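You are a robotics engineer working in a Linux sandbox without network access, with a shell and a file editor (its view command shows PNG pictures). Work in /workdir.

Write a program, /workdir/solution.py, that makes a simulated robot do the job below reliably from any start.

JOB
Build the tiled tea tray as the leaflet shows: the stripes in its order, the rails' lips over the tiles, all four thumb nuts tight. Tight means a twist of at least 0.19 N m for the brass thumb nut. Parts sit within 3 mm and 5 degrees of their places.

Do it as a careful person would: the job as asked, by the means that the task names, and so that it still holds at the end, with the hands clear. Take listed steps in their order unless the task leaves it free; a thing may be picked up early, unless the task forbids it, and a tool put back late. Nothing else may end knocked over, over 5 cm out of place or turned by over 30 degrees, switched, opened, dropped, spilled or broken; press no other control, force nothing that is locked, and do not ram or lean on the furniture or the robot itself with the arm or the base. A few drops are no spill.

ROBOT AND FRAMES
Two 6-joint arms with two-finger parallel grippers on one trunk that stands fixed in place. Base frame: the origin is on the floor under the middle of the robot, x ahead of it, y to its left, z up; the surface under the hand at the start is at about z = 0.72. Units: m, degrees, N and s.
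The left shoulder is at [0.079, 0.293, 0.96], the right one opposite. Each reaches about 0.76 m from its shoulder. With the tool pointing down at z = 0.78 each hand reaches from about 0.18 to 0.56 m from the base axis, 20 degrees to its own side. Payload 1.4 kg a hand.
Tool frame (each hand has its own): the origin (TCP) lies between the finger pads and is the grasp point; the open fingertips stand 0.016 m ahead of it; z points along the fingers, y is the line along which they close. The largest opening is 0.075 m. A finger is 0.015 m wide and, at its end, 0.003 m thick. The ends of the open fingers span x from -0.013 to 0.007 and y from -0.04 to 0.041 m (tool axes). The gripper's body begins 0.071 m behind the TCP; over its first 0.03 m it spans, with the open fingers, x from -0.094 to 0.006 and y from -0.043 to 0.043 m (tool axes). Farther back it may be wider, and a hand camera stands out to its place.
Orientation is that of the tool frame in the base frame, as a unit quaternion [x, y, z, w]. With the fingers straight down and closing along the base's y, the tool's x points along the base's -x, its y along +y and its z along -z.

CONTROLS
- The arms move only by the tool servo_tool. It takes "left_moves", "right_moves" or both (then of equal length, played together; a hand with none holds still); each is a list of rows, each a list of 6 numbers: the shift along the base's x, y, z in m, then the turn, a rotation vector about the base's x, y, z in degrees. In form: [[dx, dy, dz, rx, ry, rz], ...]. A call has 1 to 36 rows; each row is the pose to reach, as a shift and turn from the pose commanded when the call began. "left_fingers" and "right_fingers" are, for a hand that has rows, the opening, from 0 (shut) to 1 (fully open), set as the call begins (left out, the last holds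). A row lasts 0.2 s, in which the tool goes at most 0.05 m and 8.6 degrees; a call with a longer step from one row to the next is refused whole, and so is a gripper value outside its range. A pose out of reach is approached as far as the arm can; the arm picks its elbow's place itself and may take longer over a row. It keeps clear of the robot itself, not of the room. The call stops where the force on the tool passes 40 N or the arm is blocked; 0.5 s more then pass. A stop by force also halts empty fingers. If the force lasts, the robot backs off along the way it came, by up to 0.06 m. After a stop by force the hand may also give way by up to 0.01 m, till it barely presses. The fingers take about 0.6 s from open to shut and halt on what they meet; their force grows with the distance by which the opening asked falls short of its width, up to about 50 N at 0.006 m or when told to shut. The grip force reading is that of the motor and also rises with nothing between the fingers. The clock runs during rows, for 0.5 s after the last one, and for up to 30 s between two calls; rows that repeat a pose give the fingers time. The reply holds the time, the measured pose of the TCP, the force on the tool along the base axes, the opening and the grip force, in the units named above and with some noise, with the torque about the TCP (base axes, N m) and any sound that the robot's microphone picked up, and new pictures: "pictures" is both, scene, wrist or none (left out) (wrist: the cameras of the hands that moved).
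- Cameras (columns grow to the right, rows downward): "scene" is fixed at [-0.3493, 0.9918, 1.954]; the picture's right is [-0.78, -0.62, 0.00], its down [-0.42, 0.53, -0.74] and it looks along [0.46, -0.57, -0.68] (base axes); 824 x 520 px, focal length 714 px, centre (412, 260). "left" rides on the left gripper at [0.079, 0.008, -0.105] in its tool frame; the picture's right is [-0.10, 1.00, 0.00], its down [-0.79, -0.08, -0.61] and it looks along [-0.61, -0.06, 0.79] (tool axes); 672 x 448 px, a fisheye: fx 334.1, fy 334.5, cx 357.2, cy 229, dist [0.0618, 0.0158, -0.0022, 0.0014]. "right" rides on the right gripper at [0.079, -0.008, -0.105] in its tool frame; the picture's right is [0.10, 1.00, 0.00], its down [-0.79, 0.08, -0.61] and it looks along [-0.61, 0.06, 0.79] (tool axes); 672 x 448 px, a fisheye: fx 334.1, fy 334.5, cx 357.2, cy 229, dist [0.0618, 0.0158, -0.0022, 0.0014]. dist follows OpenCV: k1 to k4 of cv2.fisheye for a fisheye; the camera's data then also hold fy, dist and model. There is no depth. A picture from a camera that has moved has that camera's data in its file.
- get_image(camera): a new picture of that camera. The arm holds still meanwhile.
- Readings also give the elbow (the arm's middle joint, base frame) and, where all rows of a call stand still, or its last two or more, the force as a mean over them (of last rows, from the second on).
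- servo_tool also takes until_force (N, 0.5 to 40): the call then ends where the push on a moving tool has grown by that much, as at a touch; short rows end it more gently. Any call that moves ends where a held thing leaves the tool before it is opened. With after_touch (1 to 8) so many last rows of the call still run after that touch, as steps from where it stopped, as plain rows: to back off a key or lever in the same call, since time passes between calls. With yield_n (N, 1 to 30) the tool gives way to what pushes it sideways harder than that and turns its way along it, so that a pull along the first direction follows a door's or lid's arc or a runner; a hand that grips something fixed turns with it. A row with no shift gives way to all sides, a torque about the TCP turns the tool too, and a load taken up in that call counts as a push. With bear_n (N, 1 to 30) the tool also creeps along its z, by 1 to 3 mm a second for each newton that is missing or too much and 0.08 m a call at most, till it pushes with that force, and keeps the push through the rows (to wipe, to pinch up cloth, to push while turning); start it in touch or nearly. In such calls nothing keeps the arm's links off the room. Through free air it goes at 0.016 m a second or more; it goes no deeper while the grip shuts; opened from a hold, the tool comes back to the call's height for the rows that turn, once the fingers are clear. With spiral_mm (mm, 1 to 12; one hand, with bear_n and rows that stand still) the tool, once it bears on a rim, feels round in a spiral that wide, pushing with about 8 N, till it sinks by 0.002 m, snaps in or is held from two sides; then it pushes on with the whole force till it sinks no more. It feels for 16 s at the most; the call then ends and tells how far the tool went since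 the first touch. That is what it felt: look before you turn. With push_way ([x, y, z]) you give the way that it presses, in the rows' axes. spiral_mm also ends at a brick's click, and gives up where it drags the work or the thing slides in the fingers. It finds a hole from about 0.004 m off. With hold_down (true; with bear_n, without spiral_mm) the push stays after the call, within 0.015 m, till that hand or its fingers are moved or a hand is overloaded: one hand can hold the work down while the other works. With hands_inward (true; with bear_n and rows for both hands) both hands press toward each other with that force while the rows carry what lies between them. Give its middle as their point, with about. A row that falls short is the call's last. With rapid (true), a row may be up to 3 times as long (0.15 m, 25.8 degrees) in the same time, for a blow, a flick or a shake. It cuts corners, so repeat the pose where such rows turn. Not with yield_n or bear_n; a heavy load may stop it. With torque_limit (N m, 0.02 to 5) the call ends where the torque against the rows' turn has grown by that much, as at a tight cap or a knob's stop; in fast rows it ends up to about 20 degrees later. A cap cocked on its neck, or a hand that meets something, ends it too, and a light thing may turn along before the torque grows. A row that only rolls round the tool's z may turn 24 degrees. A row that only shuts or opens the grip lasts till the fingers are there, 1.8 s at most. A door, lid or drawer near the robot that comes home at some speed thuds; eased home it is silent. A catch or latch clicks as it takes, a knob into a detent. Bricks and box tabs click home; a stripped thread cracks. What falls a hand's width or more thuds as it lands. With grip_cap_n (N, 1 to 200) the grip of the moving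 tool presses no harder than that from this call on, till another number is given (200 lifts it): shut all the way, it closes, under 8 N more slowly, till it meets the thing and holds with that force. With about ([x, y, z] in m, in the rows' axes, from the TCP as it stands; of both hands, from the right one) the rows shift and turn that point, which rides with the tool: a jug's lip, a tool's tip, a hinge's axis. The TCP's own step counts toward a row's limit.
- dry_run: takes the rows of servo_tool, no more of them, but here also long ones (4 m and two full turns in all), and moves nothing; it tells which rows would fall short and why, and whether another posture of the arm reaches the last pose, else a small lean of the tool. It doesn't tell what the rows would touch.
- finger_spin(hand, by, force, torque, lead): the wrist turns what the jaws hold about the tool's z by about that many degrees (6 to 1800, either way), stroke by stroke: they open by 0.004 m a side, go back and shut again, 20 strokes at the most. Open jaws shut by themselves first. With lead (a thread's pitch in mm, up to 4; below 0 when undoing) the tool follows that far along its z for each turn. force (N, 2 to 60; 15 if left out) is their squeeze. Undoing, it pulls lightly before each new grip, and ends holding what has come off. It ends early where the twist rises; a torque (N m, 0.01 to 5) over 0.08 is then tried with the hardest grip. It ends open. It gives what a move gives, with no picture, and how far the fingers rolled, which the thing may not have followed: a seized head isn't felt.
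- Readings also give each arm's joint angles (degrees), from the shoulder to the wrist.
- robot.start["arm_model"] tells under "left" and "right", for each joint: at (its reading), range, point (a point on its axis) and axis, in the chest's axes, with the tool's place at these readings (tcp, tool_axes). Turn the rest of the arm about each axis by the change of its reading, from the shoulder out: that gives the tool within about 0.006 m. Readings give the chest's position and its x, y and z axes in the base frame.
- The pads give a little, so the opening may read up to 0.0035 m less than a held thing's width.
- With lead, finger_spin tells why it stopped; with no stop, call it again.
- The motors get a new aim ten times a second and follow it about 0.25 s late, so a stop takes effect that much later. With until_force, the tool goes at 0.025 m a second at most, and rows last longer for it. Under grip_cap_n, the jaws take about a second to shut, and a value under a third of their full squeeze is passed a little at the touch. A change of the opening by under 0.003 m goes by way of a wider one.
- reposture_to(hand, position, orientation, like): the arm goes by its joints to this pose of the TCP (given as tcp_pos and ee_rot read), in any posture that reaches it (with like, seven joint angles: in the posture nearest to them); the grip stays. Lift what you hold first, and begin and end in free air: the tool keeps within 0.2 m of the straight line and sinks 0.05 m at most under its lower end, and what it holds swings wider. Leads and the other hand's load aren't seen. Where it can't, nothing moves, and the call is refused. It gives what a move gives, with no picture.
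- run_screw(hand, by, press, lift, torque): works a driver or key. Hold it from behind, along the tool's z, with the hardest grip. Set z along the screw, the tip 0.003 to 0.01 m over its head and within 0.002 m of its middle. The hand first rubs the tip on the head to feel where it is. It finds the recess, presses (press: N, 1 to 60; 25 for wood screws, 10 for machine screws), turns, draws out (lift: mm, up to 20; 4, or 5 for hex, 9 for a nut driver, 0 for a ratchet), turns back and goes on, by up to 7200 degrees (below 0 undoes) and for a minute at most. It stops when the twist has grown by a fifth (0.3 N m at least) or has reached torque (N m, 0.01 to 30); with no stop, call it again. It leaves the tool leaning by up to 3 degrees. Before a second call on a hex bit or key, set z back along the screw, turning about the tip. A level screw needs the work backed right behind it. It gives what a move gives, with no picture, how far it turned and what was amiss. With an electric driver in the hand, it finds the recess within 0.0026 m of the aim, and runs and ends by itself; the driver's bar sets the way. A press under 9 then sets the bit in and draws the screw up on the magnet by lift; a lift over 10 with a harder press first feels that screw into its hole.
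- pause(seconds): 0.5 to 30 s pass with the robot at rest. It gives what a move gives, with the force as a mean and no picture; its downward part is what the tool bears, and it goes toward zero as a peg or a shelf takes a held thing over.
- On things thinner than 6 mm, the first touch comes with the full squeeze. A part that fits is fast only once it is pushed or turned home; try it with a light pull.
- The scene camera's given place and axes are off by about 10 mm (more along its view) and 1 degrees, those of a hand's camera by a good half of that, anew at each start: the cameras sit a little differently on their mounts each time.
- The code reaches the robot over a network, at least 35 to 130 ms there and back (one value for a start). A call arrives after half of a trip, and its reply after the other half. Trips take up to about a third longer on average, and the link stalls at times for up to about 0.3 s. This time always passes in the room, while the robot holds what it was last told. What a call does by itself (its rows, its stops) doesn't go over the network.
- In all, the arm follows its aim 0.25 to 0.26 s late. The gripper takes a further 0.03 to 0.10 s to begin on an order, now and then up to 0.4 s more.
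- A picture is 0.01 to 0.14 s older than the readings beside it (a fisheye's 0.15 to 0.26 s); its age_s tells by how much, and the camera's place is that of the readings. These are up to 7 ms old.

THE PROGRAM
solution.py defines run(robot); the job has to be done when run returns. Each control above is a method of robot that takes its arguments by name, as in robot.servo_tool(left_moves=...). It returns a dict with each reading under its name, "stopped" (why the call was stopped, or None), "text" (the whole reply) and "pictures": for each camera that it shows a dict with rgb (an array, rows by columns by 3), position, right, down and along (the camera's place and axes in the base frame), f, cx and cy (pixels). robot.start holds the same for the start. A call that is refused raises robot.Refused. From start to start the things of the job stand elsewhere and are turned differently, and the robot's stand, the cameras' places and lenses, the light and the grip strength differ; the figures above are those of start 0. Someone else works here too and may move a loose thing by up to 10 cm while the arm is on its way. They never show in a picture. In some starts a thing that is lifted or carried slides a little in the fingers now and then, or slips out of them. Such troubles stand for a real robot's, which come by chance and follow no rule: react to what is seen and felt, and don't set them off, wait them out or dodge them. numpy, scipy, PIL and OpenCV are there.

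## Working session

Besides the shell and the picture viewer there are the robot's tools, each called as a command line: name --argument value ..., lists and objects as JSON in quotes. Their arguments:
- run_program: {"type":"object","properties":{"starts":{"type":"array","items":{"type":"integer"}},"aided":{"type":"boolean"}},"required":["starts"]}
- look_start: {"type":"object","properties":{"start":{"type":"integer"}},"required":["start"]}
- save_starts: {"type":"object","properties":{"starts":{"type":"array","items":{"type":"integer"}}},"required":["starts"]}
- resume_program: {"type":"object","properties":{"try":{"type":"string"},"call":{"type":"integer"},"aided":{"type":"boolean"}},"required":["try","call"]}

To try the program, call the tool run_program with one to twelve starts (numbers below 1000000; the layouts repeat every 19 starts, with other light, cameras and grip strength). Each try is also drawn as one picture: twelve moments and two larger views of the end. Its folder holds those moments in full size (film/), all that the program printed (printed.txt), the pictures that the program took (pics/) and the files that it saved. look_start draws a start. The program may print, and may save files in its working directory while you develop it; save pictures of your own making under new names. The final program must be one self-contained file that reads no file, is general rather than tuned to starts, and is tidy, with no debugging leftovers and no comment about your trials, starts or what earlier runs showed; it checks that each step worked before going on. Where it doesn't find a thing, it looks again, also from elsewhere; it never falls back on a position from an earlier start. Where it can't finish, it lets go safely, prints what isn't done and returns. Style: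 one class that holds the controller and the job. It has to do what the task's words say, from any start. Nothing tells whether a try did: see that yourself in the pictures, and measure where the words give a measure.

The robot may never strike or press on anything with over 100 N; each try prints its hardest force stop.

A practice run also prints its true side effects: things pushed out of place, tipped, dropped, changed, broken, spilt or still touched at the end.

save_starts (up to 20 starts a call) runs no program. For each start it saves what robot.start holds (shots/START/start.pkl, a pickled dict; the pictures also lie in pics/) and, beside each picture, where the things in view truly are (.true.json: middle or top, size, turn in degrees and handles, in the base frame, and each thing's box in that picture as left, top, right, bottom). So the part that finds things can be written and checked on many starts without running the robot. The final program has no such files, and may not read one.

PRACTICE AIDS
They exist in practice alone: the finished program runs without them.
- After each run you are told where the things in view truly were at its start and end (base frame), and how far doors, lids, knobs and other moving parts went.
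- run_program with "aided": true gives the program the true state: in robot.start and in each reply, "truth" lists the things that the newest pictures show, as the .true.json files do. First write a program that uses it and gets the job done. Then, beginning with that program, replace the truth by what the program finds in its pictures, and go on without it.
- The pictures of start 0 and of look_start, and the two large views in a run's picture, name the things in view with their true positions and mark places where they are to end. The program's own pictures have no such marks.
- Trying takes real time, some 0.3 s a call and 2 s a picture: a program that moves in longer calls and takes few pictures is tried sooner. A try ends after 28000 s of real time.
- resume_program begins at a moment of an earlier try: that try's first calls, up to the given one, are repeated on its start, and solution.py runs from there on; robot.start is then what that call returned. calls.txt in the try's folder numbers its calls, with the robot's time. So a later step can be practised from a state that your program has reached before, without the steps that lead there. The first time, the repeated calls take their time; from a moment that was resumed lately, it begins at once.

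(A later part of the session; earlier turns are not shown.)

```bash
cd /workdir; wc -l src/*.py; cat build.py
```

```text
   88 src/a_geometry.py
   93 src/b_kit.py
  339 src/c_vision.py
  105 src/d_arm.py
  330 src/e_search.py
  100 src/e_touch.py
  258 src/f_controller.py
  260 src/g_handling.py
  132 src/h_job.py
  101 src/z_dev.py
 1806 total
import sys,glob,re
final='--final' in sys.argv
s=''.join(open(f).read() for f in sorted(glob.glob('/workdir/src/[a-y]_*.py')))
if final:
    s=''.join(l for l in s.splitlines(True) if not l.rstrip().endswith('#dbg'))
    assert 'dbg' not in s
else:
    s+=open('/workdir/src/z_dev.py').read()
    for a in sys.argv[1:]:
        if a.endswith('.py'): s+='\n'+open(a).read()
        else: s+='\n'+a+'\n'
compile(s,'solution.py','exec')
open('/workdir/solution.py','w').write(s); print(len(s.splitlines()),'lines')
```

```bash
cd /workdir; cat src/a_geometry.py src/b_kit.py src/d_arm.py
```

```text
"""Builds the tiled tea tray: twelve tiles, two rails, two handle bars and four thumb nuts.

Parts are found and measured by fitting their outlines to the hand cameras' pictures.  The
arms' readings are corrected by a model that is fitted to pictures of the board at the start,
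and again locally at every look.  Lengths are in m, angles in rad.
"""
import itertools
from types import SimpleNamespace as Record

import cv2
import numpy as np

MM, DEG = 0.001, np.pi / 180
TABLE = 0.72
SIDES = ('left', 'right')
UP = np.array([0.0, 0.0, 1.0])


# ---------------------------------------------------------------- poses (4 x 4 matrices)

def rigid(shift=(0, 0, 0), turn=(0, 0, 0)):
    pose = np.eye(4)
    pose[:3, :3] = cv2.Rodrigues(np.array(turn, float))[0]
    pose[:3, 3] = shift
    return pose


def flat_pose(x, y, z, yaw):
    return rigid((x, y, z), (0, 0, yaw))


def inverse(pose):
    out = np.eye(4)
    out[:3, :3] = pose[:3, :3].T
    out[:3, 3] = -pose[:3, :3].T @ pose[:3, 3]
    return out


def apply(pose, points):
    return np.asarray(points) @ pose[:3, :3].T + pose[:3, 3]


def nudged(pose, step, pivot=None):
    """The pose shifted by step[:3] and turned by step[3:] about the pivot (its own origin)."""
    pivot = pose[:3, 3] if pivot is None else pivot
    motion = rigid(turn=step[3:])
    motion[:3, 3] = pivot + step[:3] - motion[:3, :3] @ pivot
    return motion @ pose


def difference(goal, pose):
    """The step with which nudged() takes the pose to the goal."""
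    turn = cv2.Rodrigues(goal[:3, :3] @ pose[:3, :3].T)[0].ravel()
    return np.r_[goal[:3, 3] - pose[:3, 3], turn]


def yaw_of(pose):
    return np.arctan2(pose[1, 0], pose[0, 0])


def wrap(angle, period=2 * np.pi):
    return (angle + period / 2) % period - period / 2


def norm(vectors):
    return np.linalg.norm(vectors, axis=-1)


def unit(vectors):
    return vectors / np.maximum(norm(vectors), 1e-12)[..., None]


def without(things, *unwanted):
    return [thing for thing in things if not any(thing is other for other in unwanted)]


def frame(axes, origin):
    """A pose from three roughly orthogonal axes."""
    u, _, vt = np.linalg.svd(np.array(axes, float).T)
    pose = rigid(origin)
    pose[:3, :3] = u @ vt
    return pose


def quaternion_pose(position, quaternion):
    vector, w = np.array(quaternion[:3], float), quaternion[3]
    return rigid(position, unit(vector) * 2 * np.arctan2(norm(vector), w))


# ---------------------------------------------------------------- the kit
# A part's frame has its origin in the middle of its underside, x along its length and z up.
# Colours are log brightness, pink against green and blue against yellow, relative to the table's wood.

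COLOURS = {'walnut': (-0.75, 0.17, -0.02), 'mat': (-0.62, -0.24, 0.11), 'brass': (-0.5, -0.43, -0.9),
           'white': (0.33, 0.04, 0.20), 'beige': (0.08, 0.01, -0.05), 'grey': (-0.02, 0.05, 0.26),
           'black': (-1.05, 0.06, 0.20)}
WIDTHS = {'white': 0.030, 'beige': 0.030, 'grey': 0.016, 'black': 0.016}
STRIPES = ('white', 'grey', 'white', 'black', 'beige', 'black',
           'white', 'grey', 'beige', 'grey', 'white', 'black')  # the leaflet's, left to right
KIT = [('tile', colour) for colour in STRIPES] + [('rail', None)] * 2 + [('bar', None)] * 2 + [('nut', None)] * 4
TILE_LENGTH, TILE_HEIGHT = 0.140, 0.010
POCKET, FLOOR, FRAME_TOP = 0.282, 0.010, 0.013
STUD_U, STUD_V, STUD_TOP, STUD_RADIUS = 0.153, 0.0825, 0.052, 0.0025
STUDS = [(u * STUD_U, v * STUD_V) for u in (-1, 1) for v in (-1, 1)]
RAIL_HEIGHT, BAR_HEIGHT, HOLE_RADIUS = 0.014, 0.008, 0.00325
NUT_RADIUS, NUT_HEIGHT, NUT_RIM = 0.0128, 0.012, 0.009
MAT_HEIGHT = 0.008


def polygon(corners, z, drop, colour, group=0):
    """Samples along a face's outline, given anticlockwise, with a wall of that drop below it.

    A row is: point (3), outward normal (3), drop, colour (3), group.  Sides along x are in
    the given group, sides along y in the next."""
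    corners, rows = np.array(corners, float), []
    for a, b, wall in zip(corners, np.roll(corners, -1, 0), np.broadcast_to(drop, len(corners))):
        length, way = norm(b - a), unit(b - a)
        if length > 0.008:
            for s in np.linspace(0.0025, length - 0.0025, int(max(5, length / 0.008))):
                rows.append([*(a + s * way), z, way[1], -way[0], 0, wall, *COLOURS[colour],
                             group + (abs(way[1]) > 0.7)])
    return np.array(rows)


def rectangle(half_x, half_y, y=0.0):
    return [(-half_x, y - half_y), (half_x, y - half_y), (half_x, y + half_y), (-half_x, y + half_y)]


def circle(x, y, z, radius, drop, colour, group, count=10):
    """Samples on a rim, as polygon() gives them; a negative radius makes it a hole."""
    return np.array([[x + radius * np.cos(a), y + radius * np.sin(a), z, np.cos(a), np.sin(a), 0,
                      drop, *COLOURS[colour], group] for a in np.arange(count) * 2 * np.pi / count])


def box(half_x, half_y, low, high, x=0.0, y=0.0):
    return [(x - half_x, y - half_y, low), (x + half_x, y + half_y, high)]


def make_part(kind, colour=None, pose=None):
    """A part of the kit, with its outline (for seeing) and its boxes (for hiding and touching).
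    Its play is by how many mm its pose may be off."""
    if kind == 'tile':
        size = (TILE_LENGTH, WIDTHS[colour], TILE_HEIGHT)
        outline = [polygon(rectangle(size[0] / 2, size[1] / 2), size[2], size[2], colour)]
        boxes = [box(size[0] / 2, size[1] / 2, 0, size[2])]
    elif kind == 'rail':
        size, end, lip, side = (0.330, 0.023, RAIL_HEIGHT), 0.165, 0.141, 0.0115
        corners = [(-end, -side), (end, -side), (end, side), (lip, side), (lip, side + 0.005),
                   (-lip, side + 0.005), (-lip, side), (-end, side)]
        drops = np.where(np.arange(8) == 4, 0.006, RAIL_HEIGHT)
        outline = [polygon(corners, RAIL_HEIGHT, drops, 'walnut')]
        outline += [circle(x, 0, RAIL_HEIGHT, -HOLE_RADIUS, 0, 'walnut', 2) for x in (-STUD_U, STUD_U)]
        boxes = [box(end, side, 0, RAIL_HEIGHT), box(lip, 0.0025, 0.008, RAIL_HEIGHT, y=side + 0.0025)]
    elif kind == 'bar':
        size = (0.188, 0.023, BAR_HEIGHT)
        outline = [polygon(rectangle(0.094, 0.0115), BAR_HEIGHT, BAR_HEIGHT, 'walnut')]
        outline += [circle(x, 0, BAR_HEIGHT, -HOLE_RADIUS, 0, 'walnut', 2) for x in (-STUD_V, STUD_V)]
        boxes = [box(0.094, 0.0115, 0, BAR_HEIGHT), box(0.045, 0.004, 0.033, 0.041)]
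        boxes += [box(0.004, 0.004, BAR_HEIGHT, 0.041, x=x) for x in (-0.042, 0.042)]
    elif kind == 'nut':
        size = (2 * NUT_RADIUS, 2 * NUT_RADIUS, NUT_HEIGHT)
        outline = [circle(0, 0, NUT_HEIGHT, NUT_RADIUS, NUT_RIM, 'brass', 0, 24),
                   circle(0, 0, NUT_HEIGHT, -0.0029, 0, 'brass', 1, 8)]
        boxes = [box(x * NUT_RADIUS, y * NUT_RADIUS, 0, NUT_HEIGHT) for x, y in ((0.9, 0.42), (0.42, 0.9), (0.7, 0.7))]
    else:
        size = (0.330, 0.188, FRAME_TOP)
        outline = [polygon(rectangle(0.165, 0.094), FRAME_TOP, FRAME_TOP, 'walnut'),
                   polygon(rectangle(0.035, 0.009, y=-0.056), FLOOR + 0.0002, 0, 'white', 2)]
        boxes = [box(0.165, 0.094, 0, FLOOR)]
        boxes += [box(0.165, 0.0115, 0, FRAME_TOP, y=y) for y in (-STUD_V, STUD_V)]
        boxes += [box(0.012, 0.094, 0, FRAME_TOP, x=x) for x in (-STUD_U, STUD_U)]
        boxes += [box(STUD_RADIUS, STUD_RADIUS, FLOOR, STUD_TOP, x, y) for x, y in STUDS]
    return Record(kind=kind, colour=colour, size=np.array(size), outline=np.vstack(outline),
                  boxes=np.array(boxes), pose=pose, fitted=False, play=0.0 if kind == 'board' else 1.5)


def stripe_place(index):
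    """A tile's pose on the board; the pocket's slack is shared between the gaps and the two ends."""
    widths = [WIDTHS[colour] for colour in STRIPES]
    u = sum(widths[:index]) + widths[index] / 2 - sum(widths) / 2 + (index - 5.5) * 0.3 * MM
    return flat_pose(u, 0, FLOOR, np.pi / 2)

# ---------------------------------------------------------------- the arms
# Joints: azimuth, shoulder, elbow, wrist pitch, wrist lean and roll.  All of this takes stacks.

DOWN = np.diag([-1.0, 1.0, -1.0, 1.0])
SHOULDER_OUT, UPPER_ARM, FOREARM, ELBOW_STRAIGHT = 0.020, 0.264, 0.2522, 13.75 * DEG
WRIST, HAND, TCP_ASIDE = 0.0739, 0.1665, 0.0442
JOINT_LOW = np.array([-120, -20, 27, -60, -60, -113]) * DEG
JOINT_HIGH = np.array([120, 105, 155, 82, 60, 113]) * DEG
# Spread of an arm's errors: joint offsets, wrist sag, pose of its foot and of its tool, arm sag.
ARM_ERRORS = np.r_[np.full(6, 3.5 * DEG), 0.5 * DEG, 0.3 * DEG, np.full(3, 0.01), np.full(3, 0.6 * DEG),
                   np.full(3, 0.002), np.full(3, 0.4 * DEG), np.full(2, 0.6 * DEG)]


def about(axis, angle):
    angle = np.asarray(angle, float)
    pose = np.tile(np.eye(4), angle.shape + (1, 1))
    i, j = (axis + 1) % 3, (axis + 2) % 3
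    pose[..., i, i] = pose[..., j, j] = np.cos(angle)
    pose[..., j, i], pose[..., i, j] = np.sin(angle), -np.sin(angle)
    return pose


def tool_pose(position, yaw=0.0, tilt=0.0, lean=0.0):
    """Fingers down; tilt points them away from the camera, lean to one side."""
    return rigid(position) @ about(2, yaw) @ about(0, lean) @ about(1, -tilt) @ DOWN


def forward(joints):
    """The tool's pose in the frame of the arm's foot."""
    azimuth, shoulder, elbow, pitch, lean, roll = np.moveaxis(joints, -1, 0)
    return (about(2, azimuth) @ rigid((SHOULDER_OUT, 0, 0)) @ about(1, shoulder) @ rigid((0, 0, UPPER_ARM))
            @ about(1, elbow - ELBOW_STRAIGHT) @ rigid((0, 0, FOREARM)) @ about(1, pitch + ELBOW_STRAIGHT - np.pi)
            @ rigid((0, 0, -WRIST)) @ about(0, lean) @ about(2, roll) @ rigid((-TCP_ASIDE, 0, -HAND)) @ DOWN)


def backward(pose):
    """The joints for a tool pose.  Out of reach, the elbow goes on past straight."""
    wrist = pose[..., :3, 3] - TCP_ASIDE * pose[..., :3, 0] - HAND * pose[..., :3, 2]
    azimuth = np.arctan2(wrist[..., 1], wrist[..., 0])
    turn = about(2, -azimuth) @ pose @ DOWN
    slant = np.arctan2(turn[..., 0, 2], turn[..., 2, 2])
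    out = norm(wrist[..., :2]) + WRIST * np.sin(slant) - SHOULDER_OUT
    up = wrist[..., 2] + WRIST * np.cos(slant)
    cosine = (out ** 2 + up ** 2 - UPPER_ARM ** 2 - FOREARM ** 2) / (2 * UPPER_ARM * FOREARM)
    bend = np.arccos(np.clip(cosine, -1, 1)) - 3 * np.maximum(cosine - 1, 0)
    shoulder = np.arctan2(out, up) - np.arctan2(FOREARM * np.sin(bend), UPPER_ARM + FOREARM * np.cos(bend))
    elbow = bend + ELBOW_STRAIGHT
    return np.stack([azimuth, shoulder, elbow, slant + np.pi - shoulder - elbow,
                     -np.arcsin(np.clip(turn[..., 1, 2], -1, 1)), np.arctan2(turn[..., 1, 0], turn[..., 1, 1])], -1)


def joint_offsets(errors, joints):
    offsets = np.zeros_like(joints) + errors[:6]
    upper, fore = np.sin(joints[..., 1]), np.sin(joints[..., 1:3].sum(-1) - ELBOW_STRAIGHT)
    hand = np.sin(joints[..., 1:4].sum(-1))
    offsets[..., 1] += errors[20] * (upper + 0.6 * fore + 0.15 * hand - 1)
    offsets[..., 2] += errors[21] * (fore + 0.25 * hand - 1)
    offsets[..., 3] += errors[6] * hand
    offsets[..., 4] -= errors[7] * np.sin(joints[..., 4])
    return offsets


def true_tool(foot, errors, read):
    """Where the tool truly is when it reads like that."""
    joints = backward(inverse(foot) @ read)
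    return (foot @ rigid(errors[8:11], errors[11:14]) @ forward(joints + joint_offsets(errors, joints))
            @ rigid(errors[14:17], errors[17:20]))


def joints_for(foot, errors, tool):
    """The joints, as read and as they truly are, that put the tool there."""
    joints = backward(inverse(foot @ rigid(errors[8:11], errors[11:14])) @ tool
                      @ inverse(rigid(errors[14:17], errors[17:20])))
    return joints - joint_offsets(errors, joints), joints


def joint_room(joints):
    """The least distance of any joint from its limit; negative beyond it."""
    return np.minimum(joints - JOINT_LOW, JOINT_HIGH - joints).min(-1)


def path_between(start, goal, pace):
    """Poses for the rows of a move, in the foot's frame.  The wrist swings round the foot, so that
    the way stays within reach, and a level load stays level."""
    def numbers(pose):
        wrist = pose[:3, 3] - TCP_ASIDE * pose[:3, 0] - HAND * pose[:3, 2]
        azimuth = np.arctan2(wrist[1], wrist[0])
        turn = about(2, -azimuth) @ pose @ DOWN
        return np.array([azimuth, norm(wrist[:2]), pose[2, 3], np.arctan2(-turn[0, 1], turn[1, 1]),
                         np.arctan2(turn[2, 0], turn[2, 2]), np.arcsin(turn[2, 1])])

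    def pose_at(share):
        azimuth, radius, height, yaw, tilt, lean = first + share * (last - first)
        pose = tool_pose((0, 0, 0), azimuth + yaw, tilt, lean)
        pose[:3, 3] = radius * about(2, azimuth)[:3, 0] + TCP_ASIDE * pose[:3, 0] + HAND * pose[:3, 2]
        pose[2, 3] = height
        return forward(np.clip(backward(pose), JOINT_LOW - (0, 0, 8 * DEG, 0, 0, 4 * DEG), JOINT_HIGH + 4 * DEG))

    first, last = numbers(start), numbers(goal)
    rough = [pose_at(share) for share in np.linspace(0, 1, 7)]
    steps = [difference(b, a) for a, b in zip(rough, rough[1:])]
    count = int(np.ceil(6 * max(max(norm(s[:3]) / 0.044, norm(s[3:]) / (7.5 * DEG), 1e-6) for s in steps) / pace))
    return [pose_at((index + 1) / count) for index in range(count)]
```

```bash
cd /workdir; cat src/c_vision.py
```

```text
# ---------------------------------------------------------------- pictures

FINGER_Z = np.array([-68, -50, -40, -30, -20, -10, -5, 0, 4, 8, 12, 16]) * MM
FINGER_THICKNESS = np.array([31, 23.7, 19.6, 15.45, 11.25, 7.25, 6.5, 5.6, 4.9, 4.2, 3.5, 2.7]) * MM
FINGER_BACK = -np.array([80, 65, 56.5, 47.4, 38.6, 29.7, 25.1, 20.7, 16.9, 12.2, 7.7, 3.2]) * MM
FINGER_FRONT, TIP = 0.006, 0.016
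CONTRAST = np.array([[0.3, 0.4, 0.3], [1.6, -1.6, 0.0], [0.0, -1.2, 1.2]], np.float32)


def camera_pose(picture):
    return frame([picture['right'], picture['down'], picture['along']], picture['position'])


def make_view(picture, pose, wood):
    """A picture with its lens, its camera's pose and the colour that the table has in it."""
    image = cv2.GaussianBlur(np.asarray(picture['rgb']), (0, 0), 0.6)
    return Record(image=image, wood=np.asarray(wood, np.float32), pose=pose,
                  focal=np.array([picture['f'], picture.get('fy', picture['f'])]),
                  centre=np.array([picture['cx'], picture['cy']]), dist=picture.get('dist'),
                  clear=np.ones(image.shape[:2], np.uint8))


def to_pixels(view, local):
    """Pixels of points given in the camera's frame."""
    if view.dist is None:
        return local[..., :2] / np.maximum(local[..., 2:], 1e-3) * view.focal + view.centre
    radius = np.maximum(np.hypot(local[..., 0], local[..., 1]), 1e-9)
    angle, k = np.minimum(np.arctan2(radius, local[..., 2]), 1.6), view.dist
    square = angle * angle
    bent = angle * (1 + square * (k[0] + square * (k[1] + square * (k[2] + square * k[3]))))
    return local[..., :2] * (bent / radius)[..., None] * view.focal + view.centre


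def project(view, points):
    return to_pixels(view, (points - view.pose[:3, 3]) @ view.pose[:3, :3])


def sample(image, pixels, nearest=False):
    """The image's values at any array of pixels; zero outside of it."""
    grid = pixels.astype(np.float32).reshape(len(pixels), -1, 2)
    values = cv2.remap(image, grid, None, cv2.INTER_NEAREST if nearest else cv2.INTER_LINEAR)
    return values.reshape(pixels.shape[:-1] + image.shape[2:])


def balanced(view, rgb):
    """Colours scaled so that the table's wood is 1 in each channel."""
    return (rgb.astype(np.float32) + 4) / view.wood


def log_colour(rgb):
    logs = np.log(np.maximum(rgb, 0.01))
    return logs @ np.array([[0, 1, 0], [1, -1.7, 0.7], [0, -1, 1]], np.float32).T


def likeness(colour, wanted, spread=(0.7, 0.07, 0.2)):
    """From 0 to 1: how like the wanted log colour these are, in light or in shadow."""
    scaled = (colour - np.asarray(wanted, np.float32)) / np.asarray(spread, np.float32)
    return np.exp(-0.5 * (scaled * scaled).sum(-1))


def mask_hand(view, tool, gap):
    """Marks the pixels that the hand's own fingers and body cover."""
    front = np.full_like(FINGER_Z, FINGER_FRONT)
    hulls = [[(x, y, z) for x in (-0.09, FINGER_FRONT) for y in np.linspace(-0.05, 0.05, 9)
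              for z in (-0.066, -0.11)]]
    for side in (-1, 1):
        hulls.append(np.vstack([np.c_[x, side * (gap / 2 + y), FINGER_Z] for x, y in
                                ((front, 0 * front), (FINGER_BACK, 0 * front), (front, FINGER_THICKNESS))]))
    covered = np.zeros_like(view.clear)
    for hull in hulls:
        pixels = np.round(project(view, apply(tool, hull))).astype(np.int32)
        cv2.fillConvexPoly(covered, cv2.convexHull(pixels), 1)
    covered[[0, -1]] = covered[:, [0, -1]] = 1
    view.clear = 1 - cv2.dilate(covered, np.ones((7, 7), np.uint8))


def mask_part(view, part):
    """Marks the pixels that a part covers."""
    covered = np.zeros_like(view.clear)
    for low, high in part.boxes:
        cuts = np.linspace(low[0], high[0], 2 + int((high[0] - low[0]) / 0.03))
        for ends in zip(cuts, cuts[1:]):
            corners = apply(part.pose, list(itertools.product(ends, (low[1], high[1]), (low[2], high[2]))))
            cv2.fillConvexPoly(covered, cv2.convexHull(np.round(project(view, corners)).astype(np.int32)), 1)
    view.clear = view.clear * (1 - cv2.dilate(covered, np.ones((7, 7), np.uint8)))


def hidden(points, eye, parts):
    """Which of the points lie behind a part's box, as seen from the eye."""
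    frames = np.array([inverse(part.pose) for part in parts for _ in part.boxes])
    boxes = np.concatenate([part.boxes for part in parts])
    start = points @ frames[:, :3, :3].transpose(0, 2, 1) + frames[:, None, :3, 3]
    ray = (frames[:, :3, :3] @ eye + frames[:, :3, 3])[:, None] - start + 1e-9
    low, high = (boxes[:, :1] + 3e-4 - start) / ray, (boxes[:, 1:] - 3e-4 - start) / ray
    enter, leave = np.minimum(low, high).max(-1), np.maximum(low, high).min(-1)
    return ((leave > np.maximum(enter, 0)) & (enter < 1)).any(0)


def visible_outline(view, part, others):
    """The samples of a part's edges that the view shows, in the base frame."""
    rows, eye = part.outline, apply(inverse(part.pose), view.pose[:3, 3])
    top, out, drop = rows[:, :3], rows[:, 3:6], rows[:, 6:7]
    along = np.cross(UP, out)
    across = eye - top - ((eye - top) * along).sum(1)[:, None] * along
    wall = np.maximum(view.focal[0] * drop[:, 0] * (unit(across) * out).sum(1) / norm(eye - top), 0)
    thin, wide = wall < 3, wall >= 3
    points = [top - 0.4 * drop * UP * (thin & (wall > 0))[:, None], (top - drop * UP)[wide]]
    tangents, inward = [along, along[wide]], [-out, np.tile(UP, (wide.sum(), 1))]
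    noise = [np.where(thin, 0.4 + 0.3 * wall, 0.5), np.full(wide.sum(), 0.9)]
    colours, groups = [rows[:, 7:10], rows[wide, 7:10]], [rows[:, 10], np.full(wide.sum(), -1)]
    if part.kind == 'board':
        for stud in STUDS:
            sight = np.r_[eye[:2] - stud, 0]
            if norm(sight) > 0.3 * (eye[2] - STUD_TOP):
                side = np.repeat([[1], [-1]], 7, 0) * unit(np.cross(UP, sight))
                heights = np.tile(np.linspace(FRAME_TOP + 0.004, STUD_TOP - 0.004, 7), 2)
                points.append(np.r_[stud, 0] + heights[:, None] * UP + STUD_RADIUS * side)
                tangents.append(np.tile(UP, (14, 1)))
                inward.append(-side)
                noise.append(np.full(14, 0.5))
                colours.append(np.tile(COLOURS['brass'], (14, 1)))
                groups.append(np.full(14, 4))
    points, turn = apply(part.pose, np.vstack(points)), part.pose[:3, :3].T
    keep = sample(view.clear, project(view, points), True) > 0
    if keep.any():
        keep[keep] = ~hidden(points[keep], view.pose[:3, 3], [part, *others])
    return Record(points=points[keep], tangents=np.vstack(tangents)[keep] @ turn,
                  inward=np.vstack(inward)[keep] @ turn, noise=np.concatenate(noise)[keep],
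                  colours=np.vstack(colours)[keep], groups=np.concatenate(groups)[keep])


def find_edges(view, edge, reach):
    """Looks across each sample, by so many pixels, and notes the strongest steps of colour."""
    offsets = np.vstack([np.zeros(3), np.eye(3) * 1e-4])[:, None]
    pixels, *shifted = project(view, edge.points + offsets)
    slopes = np.stack([(other - pixels) / 1e-4 for other in shifted], -1)
    along = unit(np.einsum('nij,nj->ni', slopes, edge.tangents))
    across = np.c_[-along[:, 1], along[:, 0]]
    slope = np.einsum('ni,nij->nj', across, slopes)
    outward = -np.sign((slope * edge.inward).sum(1))[:, None]
    across, edge.slope = across * outward, slope * outward
    steps = np.arange(-reach - 2.5, reach + 2.6, 0.5)
    line = pixels[:, None] + steps[:, None] * across[:, None]
    profile = sum(balanced(view, sample(view.image, line + k * along[:, None])) for k in (-1.5, 0, 1.5)) / 3
    jump = norm((profile[:, 4:] - profile[:, :-4]) @ CONTRAST.T)
    before, here, after = jump[:, 2:-4], jump[:, 3:-3], jump[:, 4:-2]
    contrast = here / (profile[:, :-10].mean(-1) / 2 + profile[:, 10:].mean(-1) / 2 + 0.15)
    spread = np.where(edge.colours[:, None, 2:] < -0.5, (1.0, 0.3, 0.45), (1.0, 0.09, 0.3))
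    own = likeness(log_colour(profile[:, :-10]), edge.colours[:, None], spread)
    strength = (here >= before) * (here > after) * contrast ** 2 / (contrast ** 2 + 0.012)
    strength *= (0.35 + 0.65 * own) * sample(view.clear, line[:, 5:-5], True)
    place = steps[5:-5] + 0.25 * (after - before) / np.maximum(2 * here - before - after, 1e-9)
    best = np.argsort(-strength, 1)[:, :2 + int(reach) // 3]
    edge.peaks, edge.strength = np.take_along_axis(place, best, 1), np.take_along_axis(strength, best, 1)
    return edge


def measure(view, part, others, reach):
    edge = visible_outline(view, part, others)
    return find_edges(view, edge, reach) if len(edge.points) else None


def response(edge, pivot):
    """How far, in pixels, each sample moves across its edge for a step of nudged()."""
    return np.c_[edge.slope, np.cross(edge.points - pivot, edge.slope)]


def agreement(edge, width, shift=0.0):
    """For each sample: the weight of the best step near it, and where that step lies."""
    weight = edge.strength * np.exp(-0.5 * ((edge.peaks - shift) / width) ** 2)
    best = weight.argmax(1)[:, None]
    return np.take_along_axis(weight, best, 1)[:, 0], np.take_along_axis(edge.peaks, best, 1)[:, 0]


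def best_guess(score, size, count=300, rounds=5):
    """Maximises score(guesses, round) over a vector with a standard normal prior, by sampling."""
    random = np.random.default_rng(0)
    guesses = random.normal(size=(3 * count, size)) * random.uniform(0.2, 1.3, (3 * count, 1))
    for index in range(rounds):
        best = guesses[np.argsort(-score(guesses, index))[:12]]
        jitter = random.normal(size=(count, size)) * (random.random((count, size)) < 0.7)
        guesses = np.vstack([best, best[random.integers(12, size=count)] + jitter * 0.5 * 0.55 ** index])
    return best[0]


def search_step(edges, pivot, freedom, reach):
    """The step, within the freedom (columns of standard deviations), that best meets the edges."""
    moves = np.vstack([response(edge, pivot) for edge in edges]) @ freedom
    grid = np.arange(-reach - 2, reach + 2.1, 0.5)
    rows = np.arange(len(moves)) * len(grid)

    def score(guesses, index):
        width = max(1.0, 0.2 * reach * 0.7 ** index)
        table = np.vstack([(edge.strength[:, :, None] * np.exp(
            -0.5 * ((edge.peaks[:, :, None] - grid) / width) ** 2)).max(1) for edge in edges])
        cells = np.clip((guesses @ moves.T - grid[0]) * 2 + 0.5, 0, len(grid) - 1).astype(int)
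        return table.ravel()[cells + rows].sum(1) - 0.4 * (guesses ** 2).sum(1)

    return freedom @ best_guess(score, freedom.shape[1])


def polish(views, parts, free, others=(), widths=(1.6, 1.1, 0.9)):
    """Moves the free views and parts, each given as (thing, freedom, pivot), till the outlines
    lie on the edges.  Returns the information matrix of the fit."""
    starts = np.cumsum([0] + [freedom.shape[1] for _, freedom, _ in free])
    origins, total = [thing.pose for thing, _, _ in free], np.zeros(starts[-1])
    for width in widths:
        information, pull = np.eye(len(total)), -total
        for view in views:
            for part in parts:
                edge = measure(view, part, [p for p in (*parts, *others) if p is not part], 3)
                if edge is None:
                    continue
                weight, offset = agreement(edge, width)
                weight = weight / (edge.noise ** 2 * 2)
                rows = np.zeros((len(weight), len(total)))
                for (thing, freedom, pivot), start in zip(free, starts):
                    if thing is view or thing is part:
                        sign = -1 if thing is view else 1
                        rows[:, start:start + freedom.shape[1]] = sign * response(edge, pivot) @ freedom
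                information += rows.T @ (rows * weight[:, None])
                pull += rows.T @ (weight * offset)
        total = total + np.linalg.solve(information, pull)
        for (thing, freedom, pivot), origin, start in zip(free, origins, starts):
            thing.pose = nudged(origin, freedom @ total[start:start + freedom.shape[1]], pivot)
    return information


def freedom_of(*deviations, axes=np.eye(3)):
    """Columns for the shifts (mm) and turns (degrees) that are not zero, along the given axes."""
    scaled = np.kron(np.eye(2), axes[:3, :3]) * np.array(deviations) * np.repeat([MM, DEG], 3)
    return scaled[:, np.array(deviations) > 0]


def support(views, part, others=(), width=1.3):
    """How well each group of a part's edges is seen where it is expected: {group: (share, count)}."""
    edges = [edge for edge in (measure(view, part, others, 3) for view in views) if edge]
    if not edges:
        return {}
    weight = np.concatenate([agreement(edge, width * edge.noise[:, None] / 0.45)[0] for edge in edges])
    groups = np.concatenate([edge.groups for edge in edges])
    return {int(g): (weight[groups == g].mean(), int((groups == g).sum())) for g in np.unique(groups) if g >= 0}


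def wood_colour(picture):
    """The table's colour in a picture: the commonest bright, warm colour."""
    rgb = np.asarray(picture['rgb'], np.float32)[::3, ::3].reshape(-1, 3) + 4
    colour = log_colour(rgb)
    warm = (np.abs(colour[:, 2] + 0.37) < 0.17) & (np.abs(colour[:, 1] + 0.07) < 0.13)
    warm &= colour[:, 0] > np.percentile(colour[warm, 0], 80) - 0.3
    return np.median(rgb[warm], 0)


def ground_grid(low, high, z, step):
    xs, ys = np.arange(low[0], high[0], step), np.arange(low[1], high[1], step)
    return np.stack(np.broadcast_arrays(xs[:, None], ys[None, :], z), -1)


def walnut_in(colour):
    return likeness(colour, COLOURS['walnut'], (0.8, 0.07, 0.28))


def lock_on_board(view, board, freedom):
    """Moves a view that may be far off, till the board lies on the walnut patch nearest to it.
    Returns the information matrix of the view's pose and how well the board's edges then show."""
    patches = (walnut_in(log_colour(balanced(view, cv2.GaussianBlur(view.image, (0, 0), 1.2)))) > 0.3).astype(np.uint8) * view.clear
    patches = cv2.connectedComponents(cv2.morphologyEx(patches, cv2.MORPH_OPEN, np.ones((5, 5))))[1]
    inner = apply(board.pose, ground_grid((-0.15, -0.08), (0.151, 0.081), FLOOR, 0.01))
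    hits = np.bincount(sample(patches.astype(np.float32), project(view, inner), True).astype(int).ravel())
    if len(hits) < 2:
        return None, 0.0
    patch = (patches == 1 + hits[1:].argmax()).astype(np.uint8)
    patch = cv2.fillConvexPoly(patch, cv2.convexHull(cv2.findNonZero(patch)), 1)
    border = (patch - cv2.erode(patch, np.ones((3, 3)))) * cv2.erode(view.clear, np.ones((13, 13)))
    inward = cv2.distanceTransform(1 - border, cv2.DIST_L2, 5) * (2.0 * patch - 1).astype(np.float32)
    origin, pivot, total = view.pose, view.pose[:3, 3].copy(), np.zeros(freedom.shape[1])
    for width in (40, 40, 30, 20, 14, 10, 7, 5, 4, 3):
        edge = measure(view, board, [], 1)
        if edge is None:
            return None, 0.0
        offset = sample(inward, project(view, edge.points))
        weight = np.isin(edge.groups, (0, 1)) / (width ** 2 + offset ** 2)
        rows = -response(edge, pivot) @ freedom
        total += np.linalg.solve(np.eye(len(total)) + rows.T @ (rows * weight[:, None]),
                                 rows.T @ (weight * offset) - total)
        view.pose = nudged(origin, freedom @ total, pivot)
    edge, middle = measure(view, board, [], 7), board.pose[:3, 3]
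    if edge is None:
        return None, 0.0
    view.pose = nudged(view.pose, -search_step([edge], middle, freedom_of(2, 2, 2, 0.7, 0.7, 0.4), 7), middle)
    freedom = freedom_of(10, 10, 10, 3, 3, 3)
    information = polish([view], [board], [(view, freedom, view.pose[:3, 3].copy())], widths=(2, 1.5, 1.1, 0.9))
    shares = [share for share, _ in support([view], board).values()]
    scale = np.linalg.inv(freedom)
    return scale.T @ information @ scale, np.mean(shares) if len(shares) > 3 else 0.0


def finger_outline(gap):
    """The edges of the open fingers that their camera sees, in the tool's frame."""
    points, tangents, inward = [], [], []
    for side in (-1, 1):
        z = np.linspace(-0.048, 0.0145, 40)
        thickness, back = np.interp(z, FINGER_Z, FINGER_THICKNESS), np.interp(z, FINGER_Z, FINGER_BACK)
        curves = [(np.c_[np.full(40, FINGER_FRONT), side * (gap / 2 + thickness), z], (0, -side, 0)),
                  (np.c_[back, side * (gap / 2 - 0.0004 + 0.0554 * (TIP - z)), z][6:], (1, 0, 0)),
                  (np.array([(FINGER_FRONT, side * (gap / 2 + y), TIP) for y in np.linspace(0.001, 0.002, 5)]),
                   (0, 0, -1))]
        for curve, way in curves:
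            points.append(curve)
            tangents.append(unit(np.gradient(curve, axis=0)))
            inward.append(np.tile(way, (len(curve), 1)))
    points = np.vstack(points)
    return Record(points=points, tangents=np.vstack(tangents), inward=np.vstack(inward),
                  colours=np.tile((-1.7, 0.04, 0.2), (len(points), 1)))


def fit_mount(view, gap):
    """The camera's true pose in the tool's frame.  The view is a mean of pictures with open
    fingers, and its pose the nominal mount."""
    edge, nominal = finger_outline(gap), view.pose
    shade = cv2.GaussianBlur(np.clip(np.log(balanced(view, view.image)[..., 0]), -1.7, -0.7), (0, 0), 2)
    inside, outside = (edge.points + d * edge.inward for d in (0.0015, -0.0025))
    shifts = np.eye(3) * 0.008

    def score(guesses, _):
        moved = (guesses @ shifts)[:, None]
        step = sample(shade, project(view, outside - moved)) - sample(shade, project(view, inside - moved))
        return step.sum(1) - 0.5 * (guesses ** 2).sum(1)

    freedom = freedom_of(10, 10, 10, 0.5, 0.5, 0.5)
    total = np.r_[best_guess(score, 3, 400, 6) @ shifts / 0.010, 0, 0, 0]
    for width in (4, 3, 2, 1.5, 1, 1):
        view.pose = nudged(nominal, freedom @ total)
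        weight, offset = agreement(find_edges(view, edge, 2 * width + 1), width)
        rows = -response(edge, view.pose[:3, 3]) @ freedom
        total += np.linalg.solve(np.eye(6) + rows.T @ (rows * weight[:, None]), rows.T @ (weight * offset) - total)
    return nudged(nominal, freedom @ total), weight.mean()
```

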